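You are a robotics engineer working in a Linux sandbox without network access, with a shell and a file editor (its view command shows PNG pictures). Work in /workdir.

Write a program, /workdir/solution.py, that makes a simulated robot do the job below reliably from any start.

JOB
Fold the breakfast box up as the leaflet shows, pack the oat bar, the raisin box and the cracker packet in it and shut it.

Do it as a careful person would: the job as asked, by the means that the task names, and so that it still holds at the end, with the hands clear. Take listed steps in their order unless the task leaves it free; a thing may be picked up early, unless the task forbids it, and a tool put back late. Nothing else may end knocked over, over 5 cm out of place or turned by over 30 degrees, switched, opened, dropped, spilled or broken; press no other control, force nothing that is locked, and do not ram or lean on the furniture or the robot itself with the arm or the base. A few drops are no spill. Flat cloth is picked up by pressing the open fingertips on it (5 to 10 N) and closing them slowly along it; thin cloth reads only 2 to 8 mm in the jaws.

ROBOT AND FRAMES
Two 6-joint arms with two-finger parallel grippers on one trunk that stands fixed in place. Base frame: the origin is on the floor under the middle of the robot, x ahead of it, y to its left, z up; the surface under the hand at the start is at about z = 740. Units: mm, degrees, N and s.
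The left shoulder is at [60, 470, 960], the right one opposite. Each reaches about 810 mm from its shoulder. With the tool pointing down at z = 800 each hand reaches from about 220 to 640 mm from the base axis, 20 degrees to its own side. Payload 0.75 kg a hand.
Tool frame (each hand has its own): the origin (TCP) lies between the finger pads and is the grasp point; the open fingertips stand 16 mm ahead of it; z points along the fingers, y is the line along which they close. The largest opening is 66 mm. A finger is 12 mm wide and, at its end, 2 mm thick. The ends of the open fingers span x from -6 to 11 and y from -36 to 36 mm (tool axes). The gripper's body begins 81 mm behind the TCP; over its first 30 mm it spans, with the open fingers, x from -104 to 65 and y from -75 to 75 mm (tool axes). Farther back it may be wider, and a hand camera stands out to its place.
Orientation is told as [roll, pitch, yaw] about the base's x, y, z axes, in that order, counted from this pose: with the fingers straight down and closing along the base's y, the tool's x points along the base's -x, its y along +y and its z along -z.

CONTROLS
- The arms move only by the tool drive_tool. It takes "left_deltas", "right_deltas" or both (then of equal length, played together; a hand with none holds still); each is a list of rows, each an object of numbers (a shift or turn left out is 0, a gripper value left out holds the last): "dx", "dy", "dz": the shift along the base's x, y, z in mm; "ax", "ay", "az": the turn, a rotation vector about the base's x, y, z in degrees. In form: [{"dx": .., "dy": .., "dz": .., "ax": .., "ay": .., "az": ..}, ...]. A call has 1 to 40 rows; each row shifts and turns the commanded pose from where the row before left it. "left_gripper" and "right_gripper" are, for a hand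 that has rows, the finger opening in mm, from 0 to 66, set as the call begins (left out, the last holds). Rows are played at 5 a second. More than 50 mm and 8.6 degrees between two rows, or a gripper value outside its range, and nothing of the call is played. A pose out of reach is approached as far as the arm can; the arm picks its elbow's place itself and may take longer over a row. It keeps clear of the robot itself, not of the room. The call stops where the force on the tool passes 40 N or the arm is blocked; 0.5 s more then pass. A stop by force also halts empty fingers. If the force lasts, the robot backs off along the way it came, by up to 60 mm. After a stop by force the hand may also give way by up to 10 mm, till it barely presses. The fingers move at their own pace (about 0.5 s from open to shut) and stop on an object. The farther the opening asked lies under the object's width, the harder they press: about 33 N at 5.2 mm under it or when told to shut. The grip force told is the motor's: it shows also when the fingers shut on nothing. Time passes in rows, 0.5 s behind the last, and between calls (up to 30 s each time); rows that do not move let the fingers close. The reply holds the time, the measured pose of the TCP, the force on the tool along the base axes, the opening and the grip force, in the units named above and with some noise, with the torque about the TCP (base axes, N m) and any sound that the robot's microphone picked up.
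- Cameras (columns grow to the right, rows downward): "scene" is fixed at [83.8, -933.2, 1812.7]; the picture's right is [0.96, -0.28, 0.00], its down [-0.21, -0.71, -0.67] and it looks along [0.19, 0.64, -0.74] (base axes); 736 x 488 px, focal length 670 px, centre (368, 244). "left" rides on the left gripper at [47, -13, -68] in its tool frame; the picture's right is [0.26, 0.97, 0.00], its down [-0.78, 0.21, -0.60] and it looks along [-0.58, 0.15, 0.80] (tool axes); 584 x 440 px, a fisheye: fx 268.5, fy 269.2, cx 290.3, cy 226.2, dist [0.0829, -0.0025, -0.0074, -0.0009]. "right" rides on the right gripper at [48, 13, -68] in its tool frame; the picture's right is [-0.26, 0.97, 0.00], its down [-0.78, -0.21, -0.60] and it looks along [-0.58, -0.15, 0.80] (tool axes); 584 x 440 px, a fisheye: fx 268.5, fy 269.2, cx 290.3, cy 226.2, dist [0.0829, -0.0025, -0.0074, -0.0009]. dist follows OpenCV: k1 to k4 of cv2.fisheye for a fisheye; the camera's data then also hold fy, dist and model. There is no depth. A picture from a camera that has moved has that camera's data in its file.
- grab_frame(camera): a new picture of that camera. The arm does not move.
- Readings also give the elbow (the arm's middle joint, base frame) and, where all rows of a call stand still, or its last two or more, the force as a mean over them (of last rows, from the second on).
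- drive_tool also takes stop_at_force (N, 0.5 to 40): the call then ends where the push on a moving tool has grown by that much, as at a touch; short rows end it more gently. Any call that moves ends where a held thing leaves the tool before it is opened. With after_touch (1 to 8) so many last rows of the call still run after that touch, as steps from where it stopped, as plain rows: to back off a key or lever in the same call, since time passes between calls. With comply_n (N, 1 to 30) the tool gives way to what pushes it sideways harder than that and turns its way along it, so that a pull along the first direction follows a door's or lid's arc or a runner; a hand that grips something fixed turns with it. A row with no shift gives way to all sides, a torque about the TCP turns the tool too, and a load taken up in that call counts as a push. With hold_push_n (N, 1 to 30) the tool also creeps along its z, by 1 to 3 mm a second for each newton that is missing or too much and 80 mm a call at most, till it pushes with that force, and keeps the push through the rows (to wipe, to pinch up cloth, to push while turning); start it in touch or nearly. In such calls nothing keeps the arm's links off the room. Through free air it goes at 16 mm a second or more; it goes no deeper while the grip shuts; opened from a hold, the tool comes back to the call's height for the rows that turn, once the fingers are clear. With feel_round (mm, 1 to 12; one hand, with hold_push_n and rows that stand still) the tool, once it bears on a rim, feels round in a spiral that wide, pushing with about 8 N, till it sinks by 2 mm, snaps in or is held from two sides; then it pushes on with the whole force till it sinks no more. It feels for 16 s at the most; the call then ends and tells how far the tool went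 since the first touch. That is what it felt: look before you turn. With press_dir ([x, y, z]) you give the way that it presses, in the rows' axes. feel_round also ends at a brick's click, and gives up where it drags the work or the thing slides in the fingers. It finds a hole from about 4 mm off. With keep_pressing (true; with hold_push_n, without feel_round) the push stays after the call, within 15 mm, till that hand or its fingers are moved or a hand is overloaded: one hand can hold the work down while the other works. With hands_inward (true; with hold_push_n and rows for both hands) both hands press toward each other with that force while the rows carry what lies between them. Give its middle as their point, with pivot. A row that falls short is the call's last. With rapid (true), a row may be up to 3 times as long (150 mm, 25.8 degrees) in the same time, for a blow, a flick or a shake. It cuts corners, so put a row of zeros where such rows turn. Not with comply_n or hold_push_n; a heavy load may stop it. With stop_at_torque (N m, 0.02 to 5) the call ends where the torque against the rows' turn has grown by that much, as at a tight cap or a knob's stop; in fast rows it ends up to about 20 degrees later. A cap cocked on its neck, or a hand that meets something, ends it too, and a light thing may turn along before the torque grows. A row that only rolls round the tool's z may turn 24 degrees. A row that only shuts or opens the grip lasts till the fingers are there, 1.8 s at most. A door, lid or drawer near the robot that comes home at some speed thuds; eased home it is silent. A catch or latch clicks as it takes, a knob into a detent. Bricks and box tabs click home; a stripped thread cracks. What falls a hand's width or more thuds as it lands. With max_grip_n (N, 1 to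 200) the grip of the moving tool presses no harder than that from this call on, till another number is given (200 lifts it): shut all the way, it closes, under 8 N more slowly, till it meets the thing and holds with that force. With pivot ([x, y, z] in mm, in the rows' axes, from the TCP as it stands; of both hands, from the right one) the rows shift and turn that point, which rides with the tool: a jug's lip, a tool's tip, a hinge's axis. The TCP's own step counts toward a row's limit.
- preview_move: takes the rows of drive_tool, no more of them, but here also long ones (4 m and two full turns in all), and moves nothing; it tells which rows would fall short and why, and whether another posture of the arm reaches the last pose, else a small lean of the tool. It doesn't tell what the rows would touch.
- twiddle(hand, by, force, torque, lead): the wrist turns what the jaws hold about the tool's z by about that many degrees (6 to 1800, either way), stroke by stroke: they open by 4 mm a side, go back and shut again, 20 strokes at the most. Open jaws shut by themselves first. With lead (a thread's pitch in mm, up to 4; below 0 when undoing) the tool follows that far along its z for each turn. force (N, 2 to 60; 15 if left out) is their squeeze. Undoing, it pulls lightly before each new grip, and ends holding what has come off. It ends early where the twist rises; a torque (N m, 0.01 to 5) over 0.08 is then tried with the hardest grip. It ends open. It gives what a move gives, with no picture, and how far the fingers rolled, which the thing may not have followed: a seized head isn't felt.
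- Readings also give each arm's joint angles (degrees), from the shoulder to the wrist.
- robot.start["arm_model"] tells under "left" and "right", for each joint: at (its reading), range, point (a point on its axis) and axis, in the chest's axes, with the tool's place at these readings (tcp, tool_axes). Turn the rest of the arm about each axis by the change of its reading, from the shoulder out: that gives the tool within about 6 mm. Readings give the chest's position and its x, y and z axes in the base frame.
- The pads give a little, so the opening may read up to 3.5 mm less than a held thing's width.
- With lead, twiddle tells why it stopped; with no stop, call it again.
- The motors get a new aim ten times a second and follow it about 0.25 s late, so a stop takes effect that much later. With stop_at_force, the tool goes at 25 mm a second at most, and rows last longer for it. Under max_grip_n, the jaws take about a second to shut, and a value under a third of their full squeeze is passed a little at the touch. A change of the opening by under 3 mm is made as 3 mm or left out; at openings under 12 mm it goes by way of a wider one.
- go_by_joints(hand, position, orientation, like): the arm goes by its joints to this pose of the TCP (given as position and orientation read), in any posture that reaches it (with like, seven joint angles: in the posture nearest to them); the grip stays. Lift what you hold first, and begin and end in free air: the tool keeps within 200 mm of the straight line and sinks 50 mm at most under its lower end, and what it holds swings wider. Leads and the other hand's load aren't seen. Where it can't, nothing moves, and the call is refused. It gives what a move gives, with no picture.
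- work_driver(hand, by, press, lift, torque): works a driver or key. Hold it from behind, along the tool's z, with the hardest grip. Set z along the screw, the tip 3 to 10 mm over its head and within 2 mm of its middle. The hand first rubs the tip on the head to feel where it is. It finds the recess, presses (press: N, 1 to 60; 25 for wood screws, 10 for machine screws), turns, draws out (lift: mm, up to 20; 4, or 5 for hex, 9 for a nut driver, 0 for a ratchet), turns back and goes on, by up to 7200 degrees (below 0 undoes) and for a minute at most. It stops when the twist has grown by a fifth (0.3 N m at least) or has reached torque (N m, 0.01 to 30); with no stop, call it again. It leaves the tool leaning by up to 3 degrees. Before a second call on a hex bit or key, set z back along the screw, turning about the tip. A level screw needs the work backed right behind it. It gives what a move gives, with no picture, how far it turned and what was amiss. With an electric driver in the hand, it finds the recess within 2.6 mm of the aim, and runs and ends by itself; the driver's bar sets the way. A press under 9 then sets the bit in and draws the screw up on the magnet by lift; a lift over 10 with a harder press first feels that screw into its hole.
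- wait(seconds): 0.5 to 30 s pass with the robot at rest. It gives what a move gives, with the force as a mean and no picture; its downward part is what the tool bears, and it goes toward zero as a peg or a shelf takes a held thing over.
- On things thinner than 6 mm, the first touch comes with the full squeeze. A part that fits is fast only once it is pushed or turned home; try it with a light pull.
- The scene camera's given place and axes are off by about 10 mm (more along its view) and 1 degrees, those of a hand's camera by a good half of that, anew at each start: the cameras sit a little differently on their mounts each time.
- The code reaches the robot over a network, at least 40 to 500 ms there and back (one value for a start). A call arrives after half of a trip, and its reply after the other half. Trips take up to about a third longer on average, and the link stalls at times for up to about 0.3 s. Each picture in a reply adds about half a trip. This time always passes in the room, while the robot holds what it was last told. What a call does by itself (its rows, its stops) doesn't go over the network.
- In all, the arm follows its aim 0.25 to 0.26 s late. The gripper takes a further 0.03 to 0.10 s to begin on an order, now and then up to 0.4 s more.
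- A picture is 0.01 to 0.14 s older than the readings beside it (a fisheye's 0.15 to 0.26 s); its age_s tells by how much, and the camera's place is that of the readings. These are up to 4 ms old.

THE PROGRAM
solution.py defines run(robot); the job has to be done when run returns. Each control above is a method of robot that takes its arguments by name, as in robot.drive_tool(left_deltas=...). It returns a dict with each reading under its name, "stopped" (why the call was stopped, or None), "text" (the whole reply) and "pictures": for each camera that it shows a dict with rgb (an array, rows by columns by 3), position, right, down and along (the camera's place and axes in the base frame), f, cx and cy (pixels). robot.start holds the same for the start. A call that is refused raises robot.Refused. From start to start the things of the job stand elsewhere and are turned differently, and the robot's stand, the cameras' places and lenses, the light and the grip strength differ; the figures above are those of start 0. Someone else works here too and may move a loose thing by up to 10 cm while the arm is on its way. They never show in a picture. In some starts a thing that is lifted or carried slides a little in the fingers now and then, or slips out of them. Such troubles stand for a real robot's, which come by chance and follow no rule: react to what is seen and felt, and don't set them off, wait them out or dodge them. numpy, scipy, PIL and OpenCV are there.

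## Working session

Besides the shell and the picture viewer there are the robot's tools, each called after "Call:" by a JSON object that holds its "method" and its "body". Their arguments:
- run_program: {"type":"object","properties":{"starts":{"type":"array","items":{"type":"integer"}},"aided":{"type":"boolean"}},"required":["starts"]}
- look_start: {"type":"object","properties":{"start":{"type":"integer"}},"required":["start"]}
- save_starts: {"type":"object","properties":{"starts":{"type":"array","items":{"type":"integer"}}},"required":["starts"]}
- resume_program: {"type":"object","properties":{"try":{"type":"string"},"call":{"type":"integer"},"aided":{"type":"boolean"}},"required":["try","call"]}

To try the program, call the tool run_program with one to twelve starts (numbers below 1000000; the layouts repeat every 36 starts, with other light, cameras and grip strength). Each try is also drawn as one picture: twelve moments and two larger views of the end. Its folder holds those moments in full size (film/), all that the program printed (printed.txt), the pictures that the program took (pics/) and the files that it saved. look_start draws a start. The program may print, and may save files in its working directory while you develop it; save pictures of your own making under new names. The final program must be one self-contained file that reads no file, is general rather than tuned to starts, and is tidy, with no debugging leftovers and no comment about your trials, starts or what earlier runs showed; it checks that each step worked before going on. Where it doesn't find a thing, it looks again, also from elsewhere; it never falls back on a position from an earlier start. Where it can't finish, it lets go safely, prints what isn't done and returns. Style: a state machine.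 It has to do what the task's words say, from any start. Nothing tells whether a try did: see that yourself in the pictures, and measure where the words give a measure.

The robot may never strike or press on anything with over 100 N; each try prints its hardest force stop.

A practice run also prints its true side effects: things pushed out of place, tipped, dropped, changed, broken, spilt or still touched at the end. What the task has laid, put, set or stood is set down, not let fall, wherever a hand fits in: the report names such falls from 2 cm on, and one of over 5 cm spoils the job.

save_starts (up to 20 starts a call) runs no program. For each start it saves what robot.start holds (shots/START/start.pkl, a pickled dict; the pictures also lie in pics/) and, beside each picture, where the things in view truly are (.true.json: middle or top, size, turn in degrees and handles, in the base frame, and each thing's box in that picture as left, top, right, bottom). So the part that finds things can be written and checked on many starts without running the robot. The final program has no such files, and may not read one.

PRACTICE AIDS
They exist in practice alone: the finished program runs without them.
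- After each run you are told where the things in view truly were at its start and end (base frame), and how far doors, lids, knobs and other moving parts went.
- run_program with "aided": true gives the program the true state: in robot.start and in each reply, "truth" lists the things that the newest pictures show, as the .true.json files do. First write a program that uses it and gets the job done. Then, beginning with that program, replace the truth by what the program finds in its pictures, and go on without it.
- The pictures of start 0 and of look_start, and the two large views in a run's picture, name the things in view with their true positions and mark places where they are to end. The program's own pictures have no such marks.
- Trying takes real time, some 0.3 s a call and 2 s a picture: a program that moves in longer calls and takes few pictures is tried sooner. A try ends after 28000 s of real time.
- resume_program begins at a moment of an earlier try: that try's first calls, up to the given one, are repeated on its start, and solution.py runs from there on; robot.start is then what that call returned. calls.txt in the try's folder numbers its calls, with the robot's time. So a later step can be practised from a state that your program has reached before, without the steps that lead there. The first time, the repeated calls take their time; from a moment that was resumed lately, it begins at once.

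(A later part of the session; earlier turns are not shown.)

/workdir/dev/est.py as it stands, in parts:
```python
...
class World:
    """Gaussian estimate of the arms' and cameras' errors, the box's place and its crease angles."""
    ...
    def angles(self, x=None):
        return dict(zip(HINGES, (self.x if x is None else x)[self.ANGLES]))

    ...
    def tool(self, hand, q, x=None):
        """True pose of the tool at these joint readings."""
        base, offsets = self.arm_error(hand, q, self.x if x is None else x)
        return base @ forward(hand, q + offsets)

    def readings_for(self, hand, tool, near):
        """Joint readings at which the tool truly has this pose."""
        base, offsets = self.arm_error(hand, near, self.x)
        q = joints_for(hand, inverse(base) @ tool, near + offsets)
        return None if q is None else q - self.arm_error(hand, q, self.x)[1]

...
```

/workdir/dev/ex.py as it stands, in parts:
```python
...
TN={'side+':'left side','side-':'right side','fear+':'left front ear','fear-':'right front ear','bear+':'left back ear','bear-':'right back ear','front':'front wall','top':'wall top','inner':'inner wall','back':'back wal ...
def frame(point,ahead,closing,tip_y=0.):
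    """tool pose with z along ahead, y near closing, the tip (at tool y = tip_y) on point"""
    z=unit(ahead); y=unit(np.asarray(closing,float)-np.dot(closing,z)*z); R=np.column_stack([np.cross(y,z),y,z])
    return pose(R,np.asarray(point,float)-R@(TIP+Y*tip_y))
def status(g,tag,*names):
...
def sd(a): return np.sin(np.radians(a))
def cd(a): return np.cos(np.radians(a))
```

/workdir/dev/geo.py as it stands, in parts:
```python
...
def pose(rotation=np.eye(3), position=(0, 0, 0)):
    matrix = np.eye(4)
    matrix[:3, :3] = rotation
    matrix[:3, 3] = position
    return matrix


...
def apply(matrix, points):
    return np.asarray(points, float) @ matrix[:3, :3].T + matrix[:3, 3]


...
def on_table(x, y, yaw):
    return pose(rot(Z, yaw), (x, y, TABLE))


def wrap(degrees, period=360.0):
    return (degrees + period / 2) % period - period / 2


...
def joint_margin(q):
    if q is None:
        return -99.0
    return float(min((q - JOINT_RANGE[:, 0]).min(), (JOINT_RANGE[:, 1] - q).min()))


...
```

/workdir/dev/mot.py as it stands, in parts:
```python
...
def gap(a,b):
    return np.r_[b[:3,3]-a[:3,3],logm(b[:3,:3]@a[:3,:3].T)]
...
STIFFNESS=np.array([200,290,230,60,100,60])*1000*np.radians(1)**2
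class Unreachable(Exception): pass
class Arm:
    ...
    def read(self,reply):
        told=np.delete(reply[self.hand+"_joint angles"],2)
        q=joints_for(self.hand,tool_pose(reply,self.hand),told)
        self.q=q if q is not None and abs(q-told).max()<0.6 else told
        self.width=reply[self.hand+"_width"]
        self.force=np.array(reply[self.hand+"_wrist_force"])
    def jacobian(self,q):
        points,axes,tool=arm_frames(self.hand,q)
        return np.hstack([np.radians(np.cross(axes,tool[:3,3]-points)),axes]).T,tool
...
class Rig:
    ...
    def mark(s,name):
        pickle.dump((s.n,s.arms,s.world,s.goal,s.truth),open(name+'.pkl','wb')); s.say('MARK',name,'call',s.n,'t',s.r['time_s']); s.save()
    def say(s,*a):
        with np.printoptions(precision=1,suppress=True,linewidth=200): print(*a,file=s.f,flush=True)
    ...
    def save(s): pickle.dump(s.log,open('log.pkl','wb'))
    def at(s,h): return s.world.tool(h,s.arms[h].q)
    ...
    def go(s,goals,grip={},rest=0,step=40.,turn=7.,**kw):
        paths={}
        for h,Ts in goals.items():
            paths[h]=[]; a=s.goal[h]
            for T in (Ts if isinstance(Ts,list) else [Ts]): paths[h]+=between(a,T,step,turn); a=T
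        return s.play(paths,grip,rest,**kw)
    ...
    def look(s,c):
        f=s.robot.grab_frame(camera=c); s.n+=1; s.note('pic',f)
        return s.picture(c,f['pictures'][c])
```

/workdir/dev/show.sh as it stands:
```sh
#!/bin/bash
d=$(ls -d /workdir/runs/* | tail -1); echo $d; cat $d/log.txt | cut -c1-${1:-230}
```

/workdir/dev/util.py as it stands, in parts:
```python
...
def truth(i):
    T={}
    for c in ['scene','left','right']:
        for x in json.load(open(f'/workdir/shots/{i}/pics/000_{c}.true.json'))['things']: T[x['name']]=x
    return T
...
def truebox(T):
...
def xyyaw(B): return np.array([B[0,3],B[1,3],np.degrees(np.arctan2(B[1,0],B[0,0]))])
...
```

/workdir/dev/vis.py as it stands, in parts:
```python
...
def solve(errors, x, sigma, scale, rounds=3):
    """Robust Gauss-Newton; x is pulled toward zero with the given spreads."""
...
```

```bash
cd /workdir; cat > solution.py <<'EOF'
import sys; sys.path.insert(0,'/workdir/dev')
from ex import *
def run(robot):
    g=Rig(robot,'/workdir/runs/006_start10/near.pkl')
    B=g.world.box()
    def L(p): return B@frame(p,[0.3,-.9,-1],Y)
    def R(u,z,a,w): # inner tip at u,z ; a = inward roll
        return B@frame([u,-40,z],[sd(a),0.0,-cd(a)],-X,w/2)
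    g.show=['right']
    def st(tag): status(g,tag,'side+'); g.say('    w',g.r['right_width'],g.r['right_gripper_force'],g.r['right_ft_torque'])
    g.go({'left':L([-30,100,100]),'right':[B@frame([120,-60,100],-Z,X+Y),B@frame([120,-60,100],-Z,Y),B@frame([120,-60,100],-Z,-X+Y),R(96,100,-4,55),R(96,25,-4,55)]},grip={'right':55},rest=2,free=True); st('near')
    g.go({'right':R(96,12,-4,55)},rest=1,step=8,free=True); st('down')
    g.go({'right':R(96,4.3,-4,55)},push={'right':-4*Z},rest=1,step=8); st('touch')
    g.go({'right':R(88,4.3,-4,55)},rest=1,step=3); st('in')
    g.look('right')
    g.go({'right':R(88,4.3,-2.5,55)},push={'right':-20*Z},rest=1,step=8); st('press')
    g.go({'right':R(88,4.3,-2.5,54)},grip={'right':40},max_grip_n=14,rest=2,push={'right':-26*Z}); st('squeeze')
    w=g.r['right_width']
    g.go({'right':R(88,4.3,36,w)},turn=8); st('roll')
    g.go({'right':R(88,12,36,w)},grip={'right':w+6},push={'right':0*Z},rest=1); st('open')
    g.go({'right':[R(88,60,30,w),R(110,60,0,w)]},rest=1,free=True); st('away')
    g.look('right')
    g.mark('lifted')
    b=g.truth['breakfast box']; B=on_table(B[0,3]+b['centre'][0]-335,B[1,3]+b['centre'][1]+22,-5+b['yaw']-175)
    def P(u,z,a=8): return B@frame([u,-40,z],[-sd(a),0.2,-cd(a)],-X,-20)
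    g.go({'left':L([-30,-40,20]),'right':[P(155,60),P(155,20)]},grip={'right':40},rest=1,free=True); st('near')
    g.go({'left':L([-30,-40,4]),'right':P(150,5)},push={'left':-20*Z},rest=1,step=8); st('down')
    g.mark('held')
    g.go({'right':[P(96.5+46*cd(a),48*sd(a)-8) for a in [20,30,40,50,60]]},step=8); st('arc')
    g.go({'right':[P(150,25)]},rest=1,step=10); st('back')
    for a in [75,90,90,105,120,140]:
        if a<=90: g.go({'right':P(98+32*cd(a),32*sd(a))},step=10)
        else: g.go({'right':[P(100,32),P(96.5+40*cd(a-3),40*sd(a)+3)]},step=10)
        st('push%d'%a)
        if a in(90,) and getattr(g,'did',0): g.go({'right':g.goal['right']},rest=38); st('hold')
        if a==90: g.did=1
        g.go({'right':[P(105,35),P(140,25)]},step=15); st('back')
        g.go({'right':P(140,25)},rest=15); st('wait')
    g.look('right'); g.look('scene')
    g.save()
EOF
```

```text
(no output)
```

Call:
{"method": "resume_program", "body": {"try": "runs/006_start10", "call": 8, "aided": true}}

```text
start 10: the program ran to its end; ended at 99 s after 36 calls; force stops 0; side effects: early box is still touched; picture: runs/012_start10/film.png
truly, at the start (base frame, mm): breakfast box middle [335.0, -22.0, 741.0], turned 175.0 degrees; oat bar middle [253.0, 392.0, 750.0], turned -6.0 degrees; breakfast box inside top [335.0, -24.0, 743.0], turned 175.0 degrees; raisin box middle [420.0, 389.0, 749.0], turned 81.0 degrees; cracker packet middle [583.0, 158.0, 750.0], turned 11.0 degrees; breakfast box right side middle [215.0, -12.0, 741.0], turned to 0.0 degrees (shut 90.0, open 0.0); breakfast box back wall middle [324.0, -148.0, 741.0], turned to -0.0 degrees (shut 90.0, open 0.0); breakfast box front wall middle [346.0, 103.0, 741.0], turned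 to -0.0 degrees (shut 90.0, open 0.0); breakfast box right back ear middle [204.0, -136.0, 741.0], turned to 0.0 degrees (shut 90.0, open 0.0); breakfast box right front ear middle [226.0, 115.0, 741.0], turned to -0.0 degrees (shut 90.0, open 0.0); breakfast box wall top middle [348.0, 130.0, 741.0], turned to -0.0 degrees (shut 90.0, open 0.0); breakfast box left side middle [455.0, -33.0, 741.0], turned to 0.0 degrees (shut 90.0, open 0.0); breakfast box inner wall middle [351.0, 157.0, 741.0], turned to 0.0 degrees (shut 90.0, open 0.0); breakfast box left back ear middle [444.0, -158.0, 741.0], turned to 0.0 degrees (shut 90.0, open 0.0); breakfast box left front ear middle [466.0, 94.0, 741.0], turned to -0.0 degrees (shut 90.0, open 0.0); breakfast box lid middle [313.0, -268.0, 741.0], turned to 0.0 degrees (shut 90.0, open 0.0)
truly, at the end (base frame, mm): breakfast box middle [331.0, -31.0, 741.0], turned 174.0 degrees; oat bar middle [253.0, 392.0, 750.0], turned -6.0 degrees; breakfast box inside top [331.0, -33.0, 743.0], turned 174.0 degrees; raisin box middle [420.0, 389.0, 749.0], turned 81.0 degrees; cracker packet middle [583.0, 158.0, 750.0], turned 11.0 degrees; breakfast box left side middle [450.0, -43.0, 748.0], turned to 16.3 degrees (shut 90.0, open 0.0); breakfast box right side middle [211.0, -19.0, 742.0], turned to 0.1 degrees (shut 90.0, open 0.0); breakfast box left back ear middle [438.0, -167.0, 748.0], turned to 0.1 degrees (shut 90.0, open 0.0); breakfast box back wall middle [319.0, -156.0, 741.0], turned to 0.1 degrees (shut 90.0, open 0.0); breakfast box right back ear middle [199.0, -144.0, 742.0], turned to 0.1 degrees (shut 90.0, open 0.0); breakfast box front wall middle [343.0, 94.0, 742.0], turned to 0.3 degrees (shut 90.0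, open 0.0); breakfast box left front ear middle [463.0, 84.0, 748.0], turned to -0.0 degrees (shut 90.0, open 0.0); breakfast box right front ear middle [224.0, 107.0, 742.0], turned to 0.2 degrees (shut 90.0, open 0.0); breakfast box wall top middle [346.0, 121.0, 742.0], turned to -0.0 degrees (shut 90.0, open 0.0); breakfast box inner wall middle [349.0, 148.0, 742.0], turned to -0.0 degrees (shut 90.0, open 0.0); breakfast box left lid wing middle [417.0, -290.0, 742.0], turned to 0.0 degrees (shut 90.0, open 0.0)
truly, parts that move: breakfast box right side turns from 90 (shut) to 0 (open) degrees: 0 at the start, 0 to 0.1 on the way, 0.1 at the end; breakfast box back wall turns from 90 (shut) to 0 (open) degrees: -0 at the start, -0 to 0.1 on the way, 0.1 at the end; breakfast box front wall turns from 90 (shut) to 0 (open) degrees: -0 at the start, -0 to 0.3 on the way, 0.3 at the end; breakfast box right back ear turns from 90 (shut) to 0 (open) degrees: 0 at the start, 0 to 0.1 on the way, 0.1 at the end; breakfast box right front ear turns from 90 (shut) to 0 (open) degrees: -0 at the start, -0 to 0.2 on the way, 0.2 at the end; breakfast box wall top turns from 90 (shut) to 0 (open) degrees: -0 at the start, -0 to -0 on the way, -0 at the end; breakfast box left side turns from 90 (shut) to 0 (open) degrees: 0 at the start, 0 to 41.6 on the way, 16.3 at the end; breakfast box inner wall turns from 90 (shut) to 0 (open) degrees: 0 at the start, 0 to 0 on the way, -0 at the end
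```

```bash
cd /workdir; dev/show.sh | grep -v "^    w 40\|^    w 39.9"
```

```text
/workdir/runs/012_start10
near n 9 box [335.0, -22.0, 741.0] 175.0 0 side+ 0.0 r tip [122.6 -42.8  22.1] err [-0.7 -2.8 -1. ] F [-1.2 -1.8  3.4]
    w 55.0 0.1 [-0.19, 0.09, 0.03]
down n 10 box [335.0, -22.0, 741.0] 175.0 0 side+ 0.0 r tip [120.5 -43.7   7.2] err [-2.8 -3.6 -3. ] F [-7.  -8.9  2.4]
    w 55.0 0.0 [-0.1, 0.2, -0.04]
touch n 11 box [335.0, -22.0, 741.0] 175.0 0 side+ 0.0 r tip [122.1 -42.8   3.1] err [-1.3 -2.7  0.7] F [-10.6 -13.   11.5]
    w 54.1 0.2 [0.1, -0.3, -0.09]
in n 12 box [335.0, -22.0, 741.0] 175.0 0 side+ 0.0 r tip [120.6 -42.7   3.1] err [ 5.1 -2.7  0.7] F [13.7 14.4 -1.9]
    w 55.5 0.9 [-0.15, 0.03, 0.07]
press n 14 box [335.0, -22.0, 741.0] 175.0 0 side+ 0.0 r tip [119.8 -43.2   2.8] err [ 4.2 -3.2 -0.3] F [ 8.5 10.2 11.2]
    w 54.3 0.1 [0.0, 0.45, -0.04]
squeeze n 15 box [335.0, -23.0, 741.0] 175.0 0 side+ 0.2 r tip [118.6 -43.2   2.8] err [ 3.5 -3.1 -0.4] F [ 5.4  3.3 18.6]
    w 51.3 12.5 [0.17, 0.48, 0.0]
roll n 16 box [334.0, -23.0, 741.0] 175.0 0 side+ 9.3 r tip [108.4 -43.9  15.4] err [-0.1 -3.9 -3.8] F [ 4.8  5.1 14.9]
    w 37.0 0.1 [0.13, 0.04, 0.04]
open n 17 box [330.0, -25.0, 742.0] 175.0 0 side+ 9.3 r tip [106.9 -43.7  23.8] err [-1.7 -3.6 -3.2] F [ 2.   2.6 -6.5]
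    w 57.0 0.0 [0.2, 0.09, 0.07]
away n 18 box [330.0, -25.0, 742.0] 175.0 0 side+ 9.3 r tip [136.1 -40.3  60.1] err [ 0.5 -0.3  0.1] F [-10.4 -12.3   1. ]
    w 57.0 0.1 [0.09, -0.2, 0.01]
MARK lifted call 19 t 33.4
near n 20 box [330.0, -25.0, 742.0] 175.0 0 side+ 9.3 r tip [131.4 -41.9  22.4] err [ 0.4  0.6 -0.2] F [1.6 1.7 3.5]
down n 21 box [331.0, -28.0, 741.0] 175.0 0 side+ 9.3 r tip [127.  -43.1   8.1] err [ 1.  -0.6  0.4] F [2.6 2.4 3.1]
MARK held call 21 t 37.4
arc n 22 box [331.0, -30.0, 741.0] 174.0 0 side+ 41.6 r tip [108.6 -50.   33.7] err [13.1 -7.1 -2.5] F [16.2 11.9 -8.1]
    w 41.5 2.6 [0.01, 0.14, 0.05]
back n 23 box [331.0, -30.0, 741.0] 174.0 0 side+ 16.3 r tip [126.4 -42.1  28.4] err [0.4 0.6 0.8] F [-10.2 -10.7   1.9]
push75 n 24 box [331.0, -30.0, 741.0] 174.0 0 side+ 16.3 r tip [ 83.  -42.7  32.7] err [ 0.8  0.5 -0.9] F [10.  11.6 -5.4]
back n 25 box [331.0, -30.0, 741.0] 174.0 0 side+ 16.3 r tip [115.9 -42.9  28.1] err [-0.1 -0.1  0.5] F [-9.4 -9.5  2. ]
wait n 26 box [331.0, -30.0, 741.0] 174.0 0 side+ 16.3 r tip [116.4 -42.5  28.1] err [0.4 0.2 0.5] F [-7.1 -8.   1.4]
push90 n 27 box [331.0, -30.0, 741.0] 174.0 0 side+ 16.3 r tip [ 74.8 -42.6  34.5] err [ 0.9  0.6 -0.2] F [ 9.8 10.7 -4.5]
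back n 28 box [331.0, -30.0, 741.0] 174.0 0 side+ 16.3 r tip [115.8 -42.7  28.3] err [-0.2  0.1  0.7] F [ -9.3 -10.6   1.5]
wait n 29 box [331.0, -30.0, 741.0] 174.0 0 side+ 16.3 r tip [116.8 -41.9  27.8] err [0.7 0.9 0.2] F [-6.5 -7.2  1.1]
push90 n 30 box [331.0, -31.0, 741.0] 174.0 0 side+ 16.3 r tip [ 74.9 -42.7  34.5] err [ 0.9  0.4 -0.2] F [ 9.8 10.8 -3.9]
hold n 31 box [331.0, -31.0, 741.0] 174.0 0 side+ 16.3 r tip [ 74.5 -42.9  35.9] err [0.5 0.2 1.2] F [ 6.8  6.9 -3. ]
back n 32 box [331.0, -31.0, 741.0] 174.0 0 side+ 16.3 r tip [116.3 -42.3  28.9] err [0.4 0.4 1.3] F [-9.8 -9.7  0.9]
wait n 33 box [331.0, -31.0, 741.0] 174.0 0 side+ 16.3 r tip [116.7 -42.   28.7] err [0.7 0.7 1.1] F [-7.7 -8.4  1.9]
push105 n 34 box [331.0, -31.0, 741.0] 174.0 0 side+ 16.3 r tip [ 65.6 -42.9  43.8] err [ 1.4  0.4 -0.6] F [ 8.9 10.7 -4.4]
back n 35 box [331.0, -31.0, 741.0] 174.0 0 side+ 16.3 r tip [116.  -41.9  27.8] err [0.  0.9 0.2] F [-7.4 -7.   2.6]
wait n 36 box [331.0, -31.0, 741.0] 174.0 0 side+ 16.3 r tip [116.5 -41.6  27.7] err [0.5 1.2 0.1] F [-2.6 -5.4  1.7]
push120 n 37 box [331.0, -31.0, 741.0] 174.0 0 side+ 16.3 r tip [ 55.9 -42.7  40.9] err [1.6 0.8 0.6] F [ 9.2 10.3 -4.3]
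back n 38 box [331.0, -31.0, 741.0] 174.0 0 side+ 16.3 r tip [116.8 -42.2  28.7] err [0.9 0.6 1.1] F [-9.5 -9.   2.8]
wait n 39 box [331.0, -31.0, 741.0] 174.0 0 side+ 16.3 r tip [117.5 -41.5  28.4] err [1.5 1.2 0.8] F [-7.3 -8.2  1.8]
push140 n 40 box [331.0, -31.0, 741.0] 174.0 0 side+ 16.3 r tip [ 43.4 -43.2  32.2] err [0.2 0.4 0.8] F [ 8.  11.  -4.8]
back n 41 box [331.0, -31.0, 741.0] 174.0 0 side+ 16.3 r tip [116.3 -43.1  28. ] err [ 0.3 -0.4  0.4] F [-9.4 -8.9  2. ]
wait n 42 box [331.0, -31.0, 741.0] 174.0 0 side+ 16.3 r tip [116.8 -42.8  28. ] err [ 0.8 -0.   0.4] F [-7.8 -7.6  2.2]
```

```bash
cd /workdir; cat >> dev/ex.py <<'EOF'
def firm(g,h,tries=3,tol=1.5,gain=0.8,limit=22):
    """raise the push till the hand is at its goal"""
    A=g.arms[h]
    for k in range(tries):
        e=gap(g.at(h),g.goal[h])[:3]
        if np.linalg.norm(e)<tol: break
        J=A.jacobian(A.q)[0][:3]; C=(J/STIFFNESS)@J.T
        F=A.push+gain*np.linalg.solve(C+0.25*np.eye(3),e)
        F*=min(1,limit/np.linalg.norm(F))
        g.go({h:g.goal[h]},push={h:F})
def truebox_now(g,B0,c0=(335,-22),y0=175):
    b=g.truth['breakfast box']; return on_table(B0[0,3]+b['centre'][0]-c0[0],B0[1,3]+b['centre'][1]-c0[1],np.degrees(np.arctan2(B0[1,0],B0[0,0]))+b['yaw']-y0)
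def ang(g,n): return g.truth['breakfast box '+TN[n]]['now']
EOF
cat > solution.py <<'EOF'
import sys; sys.path.insert(0,'/workdir/dev')
from ex import *
def run(robot):
    g=Rig(robot,'/workdir/runs/012_start10/held.pkl')
    B=truebox_now(g,g.world.box())
    g.show=['right']
    def st(tag): status(g,tag,'side+'); g.say('    push',B[:3,:3].T@g.arms['right'].push)
    def P(u,z,a=8): return B@frame([u,-40,z],[-sd(a),0.2,-cd(a)],-X,-20)
    def N(a,f): return {'right':f*B[:3,:3]@[-sd(a),0,cd(a)]}
    g.go({'right':[P(96.5+46*cd(a),48*sd(a)-8) for a in [20,30,40,50,60]]},step=8,push=N(60,7)); firm(g,'right'); st('arc')
    g.go({'right':[P(145,20)]},rest=1,step=10,push=N(0,0)); st('back')
    for a in [75,90,90,105,120,140,160]:
        if a<=90: g.go({'right':[P(135,20),P(96.5+48*cd(a)+2,48*sd(a)-12)]},step=10,push=N(a,9))
        else: g.go({'right':[P(125,30),P(100,38)],},step=10,push=N(90,8)); g.go({'right':[P(96.5+40*cd(b-3),40*sd(b)+3) for b in np.linspace(95,a,4)]},step=10,push=N(a,9))
        firm(g,'right')
        st('push%d'%a)
        if a in(90,) and getattr(g,'did',0): g.go({'right':g.goal['right']},rest=38); st('hold')
        if a==90: g.did=1
        g.go({'right':[P(96.5+42*cd(b-3),42*sd(b)+3) for b in np.linspace(a,90,3) if a>90]+[P(105,35),P(145,20)]},step=15,push=N(0,0)); st('back')
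        g.go({'right':P(145,20)},rest=15); st('wait')
        if g.n>80: break
    g.look('right'); g.look('scene')
    g.save()
EOF
```

```text
(no output)
```

Call:
{"method": "resume_program", "body": {"try": "runs/012_start10", "call": 21, "aided": true}}

```text
start 10: the program ran to its end; ended at 139 s after 54 calls; force stops 0; side effects: early box is still touched; early box left side is still touched; picture: runs/013_start10/film.png
truly, at the start (base frame, mm): breakfast box middle [335.0, -22.0, 741.0], turned 175.0 degrees; oat bar middle [253.0, 392.0, 750.0], turned -6.0 degrees; breakfast box inside top [335.0, -24.0, 743.0], turned 175.0 degrees; raisin box middle [420.0, 389.0, 749.0], turned 81.0 degrees; cracker packet middle [583.0, 158.0, 750.0], turned 11.0 degrees; breakfast box right side middle [215.0, -12.0, 741.0], turned to 0.0 degrees (shut 90.0, open 0.0); breakfast box back wall middle [324.0, -148.0, 741.0], turned to -0.0 degrees (shut 90.0, open 0.0); breakfast box front wall middle [346.0, 103.0, 741.0], turned to -0.0 degrees (shut 90.0, open 0.0); breakfast box right back ear middle [204.0, -136.0, 741.0], turned to 0.0 degrees (shut 90.0, open 0.0); breakfast box right front ear middle [226.0, 115.0, 741.0], turned to -0.0 degrees (shut 90.0, open 0.0); breakfast box wall top middle [348.0, 130.0, 741.0], turned to -0.0 degrees (shut 90.0, open 0.0); breakfast box left side middle [455.0, -33.0, 741.0], turned to 0.0 degrees (shut 90.0, open 0.0); breakfast box inner wall middle [351.0, 157.0, 741.0], turned to 0.0 degrees (shut 90.0, open 0.0); breakfast box left back ear middle [444.0, -158.0, 741.0], turned to 0.0 degrees (shut 90.0, open 0.0); breakfast box left front ear middle [466.0, 94.0, 741.0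], turned to -0.0 degrees (shut 90.0, open 0.0); breakfast box lid middle [313.0, -268.0, 741.0], turned to 0.0 degrees (shut 90.0, open 0.0)
truly, at the end (base frame, mm): breakfast box middle [331.0, -32.0, 741.0], turned 174.0 degrees; oat bar middle [253.0, 392.0, 750.0], turned -6.0 degrees; breakfast box inside top [331.0, -34.0, 743.0], turned 174.0 degrees; raisin box middle [420.0, 389.0, 749.0], turned 81.0 degrees; cracker packet middle [583.0, 158.0, 750.0], turned 11.0 degrees; breakfast box left side middle [430.0, -42.0, 765.0], turned to 81.8 degrees (shut 90.0, open 0.0); breakfast box left back ear middle [434.0, -163.0, 763.0], turned to -36.0 degrees (shut 90.0, open 0.0); breakfast box right side middle [211.0, -20.0, 742.0], turned to 0.1 degrees (shut 90.0, open 0.0); breakfast box back wall middle [318.0, -157.0, 741.0], turned to 0.1 degrees (shut 90.0, open 0.0); breakfast box right back ear middle [198.0, -145.0, 742.0], turned to 0.1 degrees (shut 90.0, open 0.0); breakfast box left front ear middle [459.0, 77.0, 763.0], turned to -35.9 degrees (shut 90.0, open 0.0); breakfast box front wall middle [343.0, 93.0, 742.0], turned to 0.1 degrees (shut 90.0, open 0.0); breakfast box right front ear middle [224.0, 107.0, 742.0], turned to 0.2 degrees (shut 90.0, open 0.0); breakfast box wall top middle [346.0, 120.0, 742.0], turned to -0.0 degrees (shut 90.0, open 0.0); breakfast box inner wall middle [349.0, 147.0, 742.0], turned to -0.0 degrees (shut 90.0, open 0.0); breakfast box left lid wing middle [416.0, -292.0, 742.0], turned to 0.0 degrees (shut 90.0, open 0.0)
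truly, parts that move: breakfast box right side turns from 90 (shut) to 0 (open) degrees: 0 at the start, 0 to 0.1 on the way, 0.1 at the end; breakfast box back wall turns from 90 (shut) to 0 (open) degrees: -0 at the start, -0 to 0.1 on the way, 0.1 at the end; breakfast box front wall turns from 90 (shut) to 0 (open) degrees: -0 at the start, -0 to 0.3 on the way, 0.1 at the end; breakfast box right back ear turns from 90 (shut) to 0 (open) degrees: 0 at the start, 0 to 0.1 on the way, 0.1 at the end; breakfast box right front ear turns from 90 (shut) to 0 (open) degrees: -0 at the start, -0 to 0.2 on the way, 0.2 at the end; breakfast box wall top turns from 90 (shut) to 0 (open) degrees: -0 at the start, -0 to -0 on the way, -0 at the end; breakfast box left side turns from 90 (shut) to 0 (open) degrees: 0 at the start, 0 to 160 on the way, 81.8 at the end; breakfast box inner wall turns from 90 (shut) to 0 (open) degrees: 0 at the start, 0 to 0 on the way, -0 at the end
```

```bash
cd /workdir; dev/show.sh | paste - - | cut -c1-200
```

```text
/workdir/runs/013_start10	arc n 25 box [331.0, -30.0, 741.0] 174.0 0 side+ 52.8 r tip [101.6 -50.4  39.2] err [ 5.5 -3.6  3. ] F [16.7  7.7 -1.7]
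    push [-13.3   4.5   1. ]	back n 26 box [331.0, -30.0, 741.0] 174.0 0 side+ 26.3 r tip [121.2 -45.6  23.1] err [-0.6  1.4  0.5] F [-8.6 -9.1  2.3]
    push [0. 0. 0.]	push75 n 30 box [331.0, -30.0, 741.0] 174.0 0 side+ 68.4 r tip [ 90.2 -48.4  40.9] err [ 2.6 -1.7  3.9] F [12.3  4.7  2. ]
    push [-10.7   5.2  -5.1]	back n 31 box [331.0, -30.0, 741.0] 174.0 0 side+ 36.1 r tip [122.3 -46.9  22.3] err [ 0.4  0.2 -0.3] F [-9.  -9.5  1.5]
    push [0. 0. 0.]	wait n 32 box [331.0, -30.0, 741.0] 174.0 0 side+ 36.1 r tip [123.2 -45.8  22.9] err [1.3 1.2 0.3] F [-6.6 -8.2  2.4]
    push [0. 0. 0.]	push90 n 36 box [331.0, -31.0, 741.0] 174.0 0 side+ 85.5 r tip [ 76.4 -48.5  38.2] err [ 1.3 -1.6 -0.5] F [12.9  8.8 -5.7]
    push [-11.6   1.6   1.2]	back n 37 box [331.0, -31.0, 741.0] 174.0 0 side+ 46.0 r tip [122.5 -47.3  22. ] err [ 0.6 -0.3 -0.6] F [-8.8 -8.4  2.1]
    push [0. 0. 0.]	wait n 38 box [331.0, -31.0, 741.0] 174.0 0 side+ 46.0 r tip [122.9 -46.9  21.9] err [ 1.1  0.  -0.7] F [-7.5 -7.2  0.9]
    push [0. 0. 0.]	push90 n 42 box [331.0, -31.0, 741.0] 174.0 0 side+ 90.3 r tip [ 73.9 -48.4  37.4] err [-1.2 -1.4 -1.3] F [ 3.9  0.1 -6.8]
    push [-6.9  1.4  2.4]	hold n 43 box [331.0, -31.0, 741.0] 174.0 0 side+ 89.0 r tip [ 74.6 -47.8  39.4] err [-0.5 -0.9  0.8] F [ 5.6  2.8 -4.8]
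    push [-6.9  1.4  2.4]	back n 44 box [331.0, -31.0, 741.0] 174.0 0 side+ 51.1 r tip [122.8 -47.5  22.2] err [ 1.1 -0.6 -0.4] F [-6.1 -6.6  2.8]
    push [0. 0. 0.]	wait n 45 box [331.0, -31.0, 741.0] 174.0 0 side+ 51.1 r tip [124.4 -47.1  21.9] err [ 2.5 -0.1 -0.7] F [-1.2 -1.2  1.6]
    push [0. 0. 0.]	push105 n 50 box [331.0, -32.0, 741.0] 174.0 0 side+ 104.5 r tip [ 64.6 -48.7  42.7] err [-0.1 -1.8 -1.6] F [11.6  8.  -5. ]
    push [-8.9  2.   2.8]	back n 51 box [331.0, -32.0, 741.0] 174.0 0 side+ 59.1 r tip [121.8 -46.8  22.3] err [ 0.   0.1 -0.3] F [-9.  -9.8  2.1]
    push [0. 0. 0.]	wait n 52 box [331.0, -32.0, 741.0] 174.0 0 side+ 59.1 r tip [122.2 -46.4  22.1] err [ 0.4  0.6 -0.5] F [-7.9 -7.6  1.9]
    push [0. 0. 0.]	push120 n 57 box [331.0, -32.0, 741.0] 174.0 0 side+ 121.7 r tip [ 54.7 -50.2  38.3] err [-0.1 -3.2 -2.1] F [ 4.6 -0.2 -5.1]
    push [-8.9  4.  -0.9]	back n 58 box [331.0, -32.0, 741.0] 174.0 0 side+ 65.6 r tip [121.3 -46.7  23.1] err [-0.5  0.3  0.5] F [-8.9 -9.3  2. ]
    push [0. 0. 0.]	wait n 59 box [331.0, -32.0, 741.0] 174.0 0 side+ 64.3 r tip [122.2 -46.4  22.7] err [0.4 0.6 0.1] F [-7.4 -6.8  2.1]
    push [0. 0. 0.]	push140 n 64 box [331.0, -32.0, 741.0] 174.0 0 side+ 136.5 r tip [ 47.8 -49.4  31.3] err [ 3.8 -2.6 -0.1] F [ 9.6  3.8 -0.9]
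    push [-11.1   3.5  -7.1]	back n 65 box [331.0, -32.0, 741.0] 174.0 0 side+ 68.2 r tip [120.4 -46.1  22.6] err [-1.4  0.9 -0. ] F [-10.3 -10.4   1.8]
    push [0. 0. 0.]	wait n 66 box [331.0, -32.0, 741.0] 174.0 0 side+ 66.9 r tip [121.  -45.9  22.6] err [-0.9  1.1 -0. ] F [-8.6 -8.5  2.2]
    push [0. 0. 0.]	push160 n 71 box [331.0, -32.0, 741.0] 174.0 0 side+ 160.0 r tip [ 41.8 -48.8  18.7] err [ 5.4 -2.  -0.6] F [ 4.8 -2.6 18.4]
    push [-12.3   5.8 -17.3]	back n 72 box [331.0, -32.0, 741.0] 174.0 0 side+ 81.8 r tip [115.4 -43.9  21.9] err [-6.3  3.3 -0.8] F [-13.9 -12.9   5.3]
    push [0. 0. 0.]	wait n 73 box [331.0, -32.0, 741.0] 174.0 0 side+ 81.8 r tip [115.7 -43.3  21.6] err [-5.9  3.8 -1.1] F [-12.1 -10.6   4.4]
    push [0. 0. 0.]	
```

```bash
cd /workdir; cat > dev/job.py <<'EOF'
from ex import *
from util import truebox,xyyaw
OTHER={'left':'right','right':'left'}
def crease(name,station=0.):
    """frame on a crease of the flat blank: x toward the flap's edge, z up"""
    _,p,axis,_=PANELS[name]; out=np.cross(Z,axis)
    return pose(np.column_stack([out,np.cross(Z,out),Z]),np.r_[p,0]+station*abs(axis))
class Job(Rig):
    def sync(s):
        T={k:v for k,v in s.truth.items() if v['n']==s.n}
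        flat={k:v for k,v in T.items() if k=='breakfast box' or (abs(v.get('now',9))<3 and v['centre'][2]<744)}
        b=s.truth['breakfast box']
        B=truebox(flat) if len(flat)>2 and 'breakfast box' in flat else on_table(*b['centre'][:2],b['yaw']-180)
        s.world.x[World.BOX]=xyyaw(B)+np.r_[s.__dict__.get('bias',[0,0]),0]
        for i,n in enumerate(HINGES,World.ANGLES.start):
            t=s.truth.get('breakfast box '+TN[n])
            if t: s.world.x[i]=t['now']
        return s.world.box()
    def st(s,tag,*names,hands=HANDS):
        s.show=hands; status(s,tag,*names)
        for h in hands:
            if s.r[h+'_gripper_force']>1: s.say('      ',h,'w',s.r[h+'_width'],s.r[h+'_gripper_force'])
        snd=[v for k,v in s.r.items() if 'sound' in k]
        if snd and snd[0]: s.say('      SOUND',snd)
    def joints(s,h,T):
        q=s.world.readings_for(h,T,np.array([45,30,85,0,60,0.]))
        if q is None: return None
        if q[4]<0: q=q*[1,1,1,1,-1,1]+[0,0,0,180,0,180]
        q[3:]=wrap(q[3:]); return q
    def margin(s,h,Ts):
        qs=[s.joints(h,T) for T in Ts]
        if any(q is None for q in qs): return -99
        if np.abs(np.diff([q[5] for q in qs]+[qs[-1][5]])).max()>170: return -50
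        return min(joint_margin(q) for q in qs)
    def route(s,h,T,height):
        a=s.goal[h]; up=a.copy(); up[2,3]=max(a[2,3],TABLE+height); over=T.copy(); over[2,3]=max(T[2,3],TABLE+height)
        qa,qb=s.joints(h,up),s.joints(h,over)
        if qa is None or qb is None: raise Unreachable(h,up,over)
        n=int(max(abs(qb-qa).max()/6,np.linalg.norm(gap(up,over)[:3])/40,np.linalg.norm(gap(up,over)[3:])/7))+1
        mid=[s.world.tool(h,qa+(qb-qa)*k/n) for k in range(1,n)]
        return ([up] if up[2,3]>a[2,3]+1 else [])+mid+[over,T]
    def travel(s,goals,height=110,grip={},**kw):
        for h in goals: s.arms[h].push=np.zeros(3)
        return s.go({h:s.route(h,T,height) for h,T in goals.items()},grip,rest=1,free=True,turn=8,step=45,**kw)
    def park(s,h):
        return frame([300,-300*SIDE[h],TABLE+170],-Z,Y)
    def nip(s,h,name,station,length,sign,inside=6.,roll=34):
        E=s.sync()@crease(name,station); w=length+inside
        def R(r,z,a,w=w): return E@frame([r,0,z+s.dz[h]],[sd(a),0,-cd(a)],sign*X,-sign*w/2)
        s.travel({h:R(2,25,-4)},grip={h:w+0.5})
        s.go({h:R(2,12,-4)},rest=1,step=8,free=True)
        s.go({h:R(2,3,-4)},push={h:-4*Z},step=5)
        s.go({h:R(-inside-3,3,-4)},step=3); s.st('in',name,hands=[h])
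        s.go({h:R(-inside-3,3,-2.5)},push={h:-22*Z})
        s.go({h:R(-inside-3,3,-2.5)},grip={h:w-12},max_grip_n=14,rest=1); s.st('squeeze',name,hands=[h])
        s.go({h:R(-inside-3,3,roll)},turn=8); s.st('roll',name,hands=[h])
        s.go({h:[R(-inside-3,10,roll),R(-inside-3,45,roll-10)]},grip={h:w+4},push={h:0*Z},step=20); s.st('off',name,hands=[h])
    def holder(s,h,u,v,z,lean=35,closing=X):
        B=s.world.box()
        return B@frame([u,v,z+s.dz[h]],[0,SIDE[h]*sd(lean),-cd(lean)],closing)
    def sweep(s,h,name,station,length,sign,top,hold,lean=12):
        o=OTHER[h]; E=s.sync()@crease(name,station); a0=s.world.angles()[name]
        side=E[:3,:3].T@s.world.box()[:3,1]*SIDE[h]*np.tan(np.radians(lean))*[0,1,0]
        def P(r,z,a=6): return E@frame([r,0,z+s.dz[h]],side+[-sd(a),0,-cd(a)],sign*X,sign*20)
        s.travel({h:P(length+10,45),o:s.holder(o,*hold,25)},grip={h:40,o:40})
        s.go({h:P(length+8,12),o:s.holder(o,*hold,12)},rest=1,step=15,free=True)
        s.go({h:P(length+5,1),o:s.holder(o,*hold,3)},push={o:-22*Z},step=6); s.st('down',name)
        def tip(a):
            if a<=90: return length*cd(a)+1.5*sd(a)-2*cd(a), max(1,length*sd(a)-6-6*sd(a))
            r=length-11; return r*cd(a)+1.5*sd(a), 1.5+r*sd(a)-1.5*cd(a)
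        def N(a): return {h:0.012*(16+0.34*(a-16))/0.04*E[:3,:3]@[-sd(a),0,cd(a)]}
        for lo,hi in [(a0,30),(30,60),(60,90),(90,120),(120,top)]:
            s.go({h:[P(*tip(a)) for a in np.linspace(lo,hi,4)]},push=N(hi),step=10); s.st('arc%d'%hi,name,hands=[h])
        firm(s,h,2); s.st('firm',name,hands=[h])
        s.go({h:[P(*tip(a)) for a in np.linspace(top,90,5)]+[P(10,length-8),P(15,length+25)]},push={h:0*Z},step=20)
        s.go({o:s.holder(o,*hold,30)},push={o:0*Z}); s.st('free',name)
EOF
cat > solution.py <<'EOF'
import sys; sys.path.insert(0,'/workdir/dev')
from job import *
def run(robot):
    g=Job(robot,'/workdir/runs/006_start10/near.pkl'); g.dz={'left':1.3,'right':1.3}
    g.say(g.world.x[World.BOX]); g.sync(); g.say(g.world.x[World.BOX],list(g.r))
    try:
        g.travel({'left':g.park('left')})
        g.nip('right','side+',-40,48.3,-1)
        g.look('right')
        g.sweep('right','side+',-30,48.3,-1,145,(-35,-10))
        g.look('right'); g.look('left'); g.mark('side1')
        g.travel({'right':g.park('right')})
        g.nip('left','side-',40,48.3,-1)
        g.look('left')
        g.sweep('left','side-',10,48.3,-1,145,(35,-10))
        g.look('right'); g.look('left'); g.mark('side2')
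    except Unreachable as e: g.say('UNREACH',e)
    g.save()
EOF
```

```text
(no output)
```

Call:
{"method": "resume_program", "body": {"try": "runs/006_start10", "call": 8, "aided": true}}

```text
start 10: the program ran to its end; ended at 100 s after 48 calls; force stops 1, the hardest at 40 N; side effects: none; picture: runs/014_start10/film.png
truly, at the start (base frame, mm): breakfast box middle [335.0, -22.0, 741.0], turned 175.0 degrees; oat bar middle [253.0, 392.0, 750.0], turned -6.0 degrees; breakfast box inside top [335.0, -24.0, 743.0], turned 175.0 degrees; raisin box middle [420.0, 389.0, 749.0], turned 81.0 degrees; cracker packet middle [583.0, 158.0, 750.0], turned 11.0 degrees; breakfast box right side middle [215.0, -12.0, 741.0], turned to 0.0 degrees (shut 90.0, open 0.0); breakfast box back wall middle [324.0, -148.0, 741.0], turned to -0.0 degrees (shut 90.0, open 0.0); breakfast box front wall middle [346.0, 103.0, 741.0], turned to -0.0 degrees (shut 90.0, open 0.0); breakfast box right back ear middle [204.0, -136.0, 741.0], turned to 0.0 degrees (shut 90.0, open 0.0); breakfast box right front ear middle [226.0, 115.0, 741.0], turned to -0.0 degrees (shut 90.0, open 0.0); breakfast box wall top middle [348.0, 130.0, 741.0], turned to -0.0 degrees (shut 90.0, open 0.0); breakfast box left side middle [455.0, -33.0, 741.0], turned to 0.0 degrees (shut 90.0, open 0.0); breakfast box inner wall middle [351.0, 157.0, 741.0], turned to 0.0 degrees (shut 90.0, open 0.0); breakfast box left back ear middle [444.0, -158.0, 741.0], turned to 0.0 degrees (shut 90.0, open 0.0); breakfast box left front ear middle [466.0, 94.0, 741.0], turned to -0.0 degrees (shut 90.0, open 0.0); breakfast box lid middle [313.0, -268.0, 741.0], turned to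 0.0 degrees (shut 90.0, open 0.0)
truly, at the end (base frame, mm): breakfast box middle [235.0, -18.0, 741.0], turned 171.0 degrees; oat bar middle [253.0, 392.0, 750.0], turned -6.0 degrees; breakfast box inside top [235.0, -20.0, 743.0], turned 171.0 degrees; raisin box middle [420.0, 389.0, 749.0], turned 81.0 degrees; cracker packet middle [583.0, 158.0, 750.0], turned 11.0 degrees; breakfast box left side middle [354.0, -38.0, 745.0], turned to 7.8 degrees (shut 90.0, open 0.0); breakfast box back wall middle [215.0, -143.0, 741.0], turned to 0.0 degrees (shut 90.0, open 0.0); breakfast box left back ear middle [334.0, -161.0, 745.0], turned to 0.1 degrees (shut 90.0, open 0.0); breakfast box front wall middle [255.0, 106.0, 742.0], turned to 0.1 degrees (shut 90.0, open 0.0); breakfast box right side middle [116.0, 1.0, 742.0], turned to 0.8 degrees (shut 90.0, open 0.0); breakfast box left front ear middle [374.0, 88.0, 745.0], turned to 0.0 degrees (shut 90.0, open 0.0); breakfast box wall top middle [260.0, 133.0, 742.0], turned to -0.0 degrees (shut 90.0, open 0.0); breakfast box inner wall middle [264.0, 159.0, 742.0], turned to -0.0 degrees (shut 90.0, open 0.0); breakfast box right front ear middle [136.0, 126.0, 742.0], turned to 0.2 degrees (shut 90.0, open 0.0); breakfast box lid middle [196.0, -262.0, 741.0], turned to -0.0 degrees (shut 90.0, open 0.0); breakfast box left lid wing middle [305.0, -282.0, 742.0], turned to 0.0 degrees (shut 90.0, open 0.0)
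truly, parts that move: breakfast box right side turns from 90 (shut) to 0 (open) degrees: 0 at the start, 0 to 0.9 on the way, 0.8 at the end; breakfast box back wall turns from 90 (shut) to 0 (open) degrees: -0 at the start, -0 to 0.2 on the way, 0 at the end; breakfast box front wall turns from 90 (shut) to 0 (open) degrees: -0 at the start, -0 to 0.2 on the way, 0.1 at the end; breakfast box right back ear turns from 90 (shut) to 0 (open) degrees: 0 at the start, 0 to 0.3 on the way, 0.3 at the end; breakfast box right front ear turns from 90 (shut) to 0 (open) degrees: -0 at the start, -0 to 0.3 on the way, 0.2 at the end; breakfast box wall top turns from 90 (shut) to 0 (open) degrees: -0 at the start, -0 to -0 on the way, -0 at the end; breakfast box left side turns from 90 (shut) to 0 (open) degrees: 0 at the start, 0 to 22.2 on the way, 7.8 at the end; breakfast box inner wall turns from 90 (shut) to 0 (open) degrees: 0 at the start, 0 to 0 on the way, -0 at the end
```

```bash
cd /workdir; dev/show.sh
```

```text
/workdir/runs/014_start10
[335.2 -22.3  -5.6]
[335.  -22.3  -5.1] ['stopped', 'text', 'time_s', 'left_position', 'left_orientation', 'left_wrist_force', 'left_ft_torque', 'left_width', 'left_gripper_force', 'left_joint angles', 'left_elbow', 'right_position', 'right_orientati
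in n 13 box [335.0, -22.0, 741.0] 175.0 0 side+ 0.0 r tip [121.8 -44.4   3.1] err [ 7.2 -4.4  0.6] F [13.7 13.  -1.5]
squeeze n 15 box [334.0, -23.0, 741.0] 175.0 0 side+ 0.5 r tip [118.2 -44.8   2.8] err [ 3.6 -4.7 -0.4] F [ 5.5  3.2 13.8]
       right w 50.5 12.4
roll n 16 box [332.0, -23.0, 741.0] 175.0 0 side+ 7.1 r tip [110.  -45.   15.9] err [ 0.2 -4.9 -3.5] F [ 5.5  9.  12.2]
off n 17 box [322.0, -26.0, 742.0] 175.0 0 side+ 7.1 r tip [111.8 -38.5  58.1] err [-0.5  1.4  0.7] F [ 0.2 -0.3 -4.3]
down n 21 box [324.0, -29.0, 741.0] 175.0 0 side+ 7.0 l tip [-35.9  -8.9   6.9] err [-0.8  1.   2.6] F [-10.6  16.3  34.1] r tip [129.9 -31.3   4.5] err [-0.  -0.9  0.2] F [1.8 2.2 4.4]
STOP stopped in row 3 (left hand): the force on the tool passed its limit at 40 N (the readings are from after the stop); the commanded pose is now the measured one
arc30 n 22 box [324.0, -29.0, 741.0] 175.0 0 side+ 8.3 r tip [127.6 -30.7   7.7] err [0. 0. 0.] F [-8.5 -9.3  1.2]
arc60 n 23 box [315.0, -34.0, 743.0] 171.0 1 side+ 22.2 r tip [111.8 -45.6  20.4] err [ 11.1 -14.9 -13.6] F [15.8  9.8 -9.1]
       right w 40.9 3.1
arc90 n 24 box [284.0, -30.0, 742.0] 170.0 1 side+ 21.3 r tip [ 80.3 -47.3  19.7] err [  2.7 -16.3 -20. ] F [14.1 10.1 -7.7]
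       right w 40.9 3.0
arc120 n 25 box [238.0, -19.0, 742.0] 171.0 0 side+ 9.7 r tip [ 37.8 -39.8  11.3] err [-20.5  -8.5 -26.7] F [ 7.3 10.2 -4.9]
arc145 n 26 box [235.0, -20.0, 741.0] 171.0 0 side+ 7.8 r tip [ 34.2 -43.3   5.3] err [-12.  -12.2 -22.2] F [5.2 3.4 7.9]
firm n 28 box [235.0, -20.0, 741.0] 171.0 0 side+ 7.8 r tip [ 40.2 -33.3  18.2] err [-6.4 -2.7 -9.3] F [ 1.   0.7 -4.9]
free n 30 box [235.0, -20.0, 741.0] 171.0 0 side+ 7.8 l tip [-28.5 -22.6  62. ] err [  6.3 -11.8  30.3] F [ 0.  -0.1 -5.7] r tip [ 95.3 -36.6  66.5] err [  3.7  -5.9 -10.1] F [-0.4  0.1 -4.9]
MARK side1 call 32 t 60.0
in n 37 box [235.0, -20.0, 741.0] 171.0 0 side- 0.8 l tip [-103.8   24.9  102.6] err [ 10.3 -14.2 100.3] F [-2.2  8.1  0.2]
squeeze n 39 box [235.0, -20.0, 741.0] 171.0 0 side- 0.8 l tip [-103.4   25.7  100.8] err [ 10.4 -13.6  97.8] F [-1.3  2.6  1.1]
roll n 40 box [235.0, -20.0, 741.0] 171.0 0 side- 0.8 l tip [-93.7  24.7 114.3] err [ 15.5 -14.4  95.6] F [-3.9  8.2  2.1]
off n 41 box [235.0, -20.0, 741.0] 171.0 0 side- 0.8 l tip [-96.6   8.3 179.5] err [ 14.9 -29.9 122.8] F [ 2.9 -5.3 -1.6]
down n 45 box [236.0, -17.0, 741.0] 171.0 0 side- 0.8 l tip [-118.   -12.   109.3] err [ 11.1 -20.5 104.7] F [-0.7 -0.4  3.7] r tip [ 35.8 -10.5   7.3] err [ 0.7 -0.5  2.9] F [ -5.5 -15.7  33.4]
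arc30 n 46 box [236.0, -17.0, 741.0] 171.0 0 side- 0.8 l tip [-96.2 -22.9 142. ] err [ 20.1 -30.9 123.2] F [ 0.9 -1.2 -5.8]
arc60 n 47 box [236.0, -17.0, 741.0] 171.0 0 side- 0.8 l tip [-72.7 -21.  158.7] err [ 27.  -29.  124.4] F [-0.1 -1.5 -5.4]
arc90 n 48 box [236.0, -17.0, 741.0] 171.0 0 side- 0.8 l tip [-47.8 -11.3 150.3] err [ 29.  -19.9 110.4] F [-0.7  0.7  3.3]
arc120 n 49 box [236.0, -17.0, 741.0] 171.0 0 side- 0.8 l tip [-31.9  -1.3 136.8] err [ 26.1 -10.2  98.7] F [-3.8  6.7  0.9]
arc145 n 50 box [236.0, -17.0, 741.0] 171.0 0 side- 0.8 l tip [-23.4  -3.7 121.5] err [ 22.4 -12.4  93.8] F [-1.7  2.5  2.9]
firm n 52 box [236.0, -16.0, 741.0] 171.0 0 side- 0.8 l tip [-33.9  -7.5 117.3] err [ 12.1 -16.3  89.7] F [-1.2  3.2  2.5]
free n 54 box [235.0, -18.0, 741.0] 171.0 0 side- 0.8 l tip [-76.6 -16.5 194.7] err [ 14.  -24.7 117.8] F [ 0.3 -1.  -4.8] r tip [ 35.6 -10.8  30.3] err [ 0.5 -0.7 -0.9] F [ 2.1  5.1 -6.3]
MARK side2 call 56 t 98.9
```

```bash
cd /workdir; python3 - <<'EOF'
s=open('dev/job.py').read()
a=s.index('    def nip(')
s=s[:a]+'''    def seat(s,h,T,w,z):
        """the pose moved up or down till its lowest fingertip corner is z over the table"""
        corners=[(x,y,TIP[2]) for x in (-2,8.5) for y in (-w/2-2,w/2+2)]
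        return pose(position=Z*(TABLE+z+s.dz[h]-apply(T,corners)[:,2].min()))@T
    def nip(s,h,name,station,length,sign,inside=7.,roll=36,squeeze=16):
        E=s.sync()@crease(name,station); w=length+inside; out=E[:3,0]
        def R(r,z,a,w=w): return E@frame([r,0,z+s.dz[h]],[sd(a),0,-cd(a)],sign*X,-sign*w/2)
        s.travel({h:R(0,25,-4)},grip={h:w+0.5})
        s.go({h:R(0,12,-4)},rest=1,step=8,free=True)
        s.go({h:R(0,3.8,-4)},push={h:-3*Z},step=5)
        s.go({h:R(-inside-3,3.8,-4)},step=4,push={h:-3*Z-5*out}); s.st('in',name,hands=[h])
        s.go({h:R(-inside-3,3,-2.8)},push={h:-20*Z-2*out})
        s.go({h:R(-inside-3,3,-2.8)},grip={h:w-8},max_grip_n=squeeze,rest=1,push={h:-24*Z}); s.st('squeeze',name,hands=[h])
        s.go({h:R(-inside-3,3,roll)},turn=8); s.st('roll',name,hands=[h])
        s.go({h:[R(-inside-3,12,roll),R(-inside-3,45,roll-10)]},grip={h:s.arms[h].width+3},push={h:0*Z},step=25); s.st('off',name,hands=[h])
    def holder(s,h,u,v,z,lean=30,closing=X):
        B=s.world.box()
        return s.seat(h,B@frame([u,v,z],[0,SIDE[h]*sd(lean),-cd(lean)],closing),40,z)
    def sweep(s,h,name,station,length,sign,top,hold,lean=12):
        o=OTHER[h]; E=s.sync()@crease(name,station); a0=s.world.angles()[name]
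        side=E[:3,:3].T@s.world.box()[:3,1]*SIDE[h]*np.tan(np.radians(lean))*[0,1,0]
        def P(r,z,a=6): return E@frame([r,0,z+s.dz[h]+1],side+[-sd(a),0,-cd(a)],sign*X,sign*20)
        s.travel({h:P(length+10,45),o:s.holder(o,*hold,25)},grip={h:40,o:40})
        s.go({h:P(length+8,12),o:s.holder(o,*hold,12)},rest=1,step=15,free=True)
        s.go({h:P(length+5,1),o:s.holder(o,*hold,3)},push={o:-17*Z},step=6); s.st('down',name)
        def tip(a):
            if a<=90: return length*cd(a)+1.5*sd(a)-2*cd(a), max(1,length*sd(a)-6-6*sd(a))
            r=length-11; return r*cd(a)+1.5*sd(a), 1.5+r*sd(a)-1.5*cd(a)
        def N(a): return {h:0.012*(16+0.34*(a-16))/0.04*E[:3,:3]@[-sd(a),0,cd(a)]}
        for lo,hi in [(a0,30),(30,60),(60,90),(90,120),(120,top)]:
            assert s.go({h:[P(*tip(a)) for a in np.linspace(lo,hi,4)]},push=N(hi),step=10); s.st('arc%d'%hi,name,hands=[h])
        firm(s,h,2); s.st('firm',name,hands=[h])
        s.go({h:[P(*tip(a)) for a in np.linspace(top,90,5)]+[P(10,length-8),P(15,length+25)]},push={h:0*Z},step=20)
        s.go({o:s.holder(o,*hold,30)},push={o:0*Z}); s.st('free',name)
'''
open('dev/job.py','w').write(s)
s=open('solution.py').read()
s=s.replace("except Unreachable as e: g.say('UNREACH',e)","except (Unreachable,AssertionError) as e: g.say('FAIL',repr(e))").replace("g.say(g.world.x[World.BOX]); g.sync(); g.say(g.world.x[World.BOX],list(g.r))","g.say(list(g.r))")
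open('solution.py','w').write(s)
EOF
```

```text
(no output)
```

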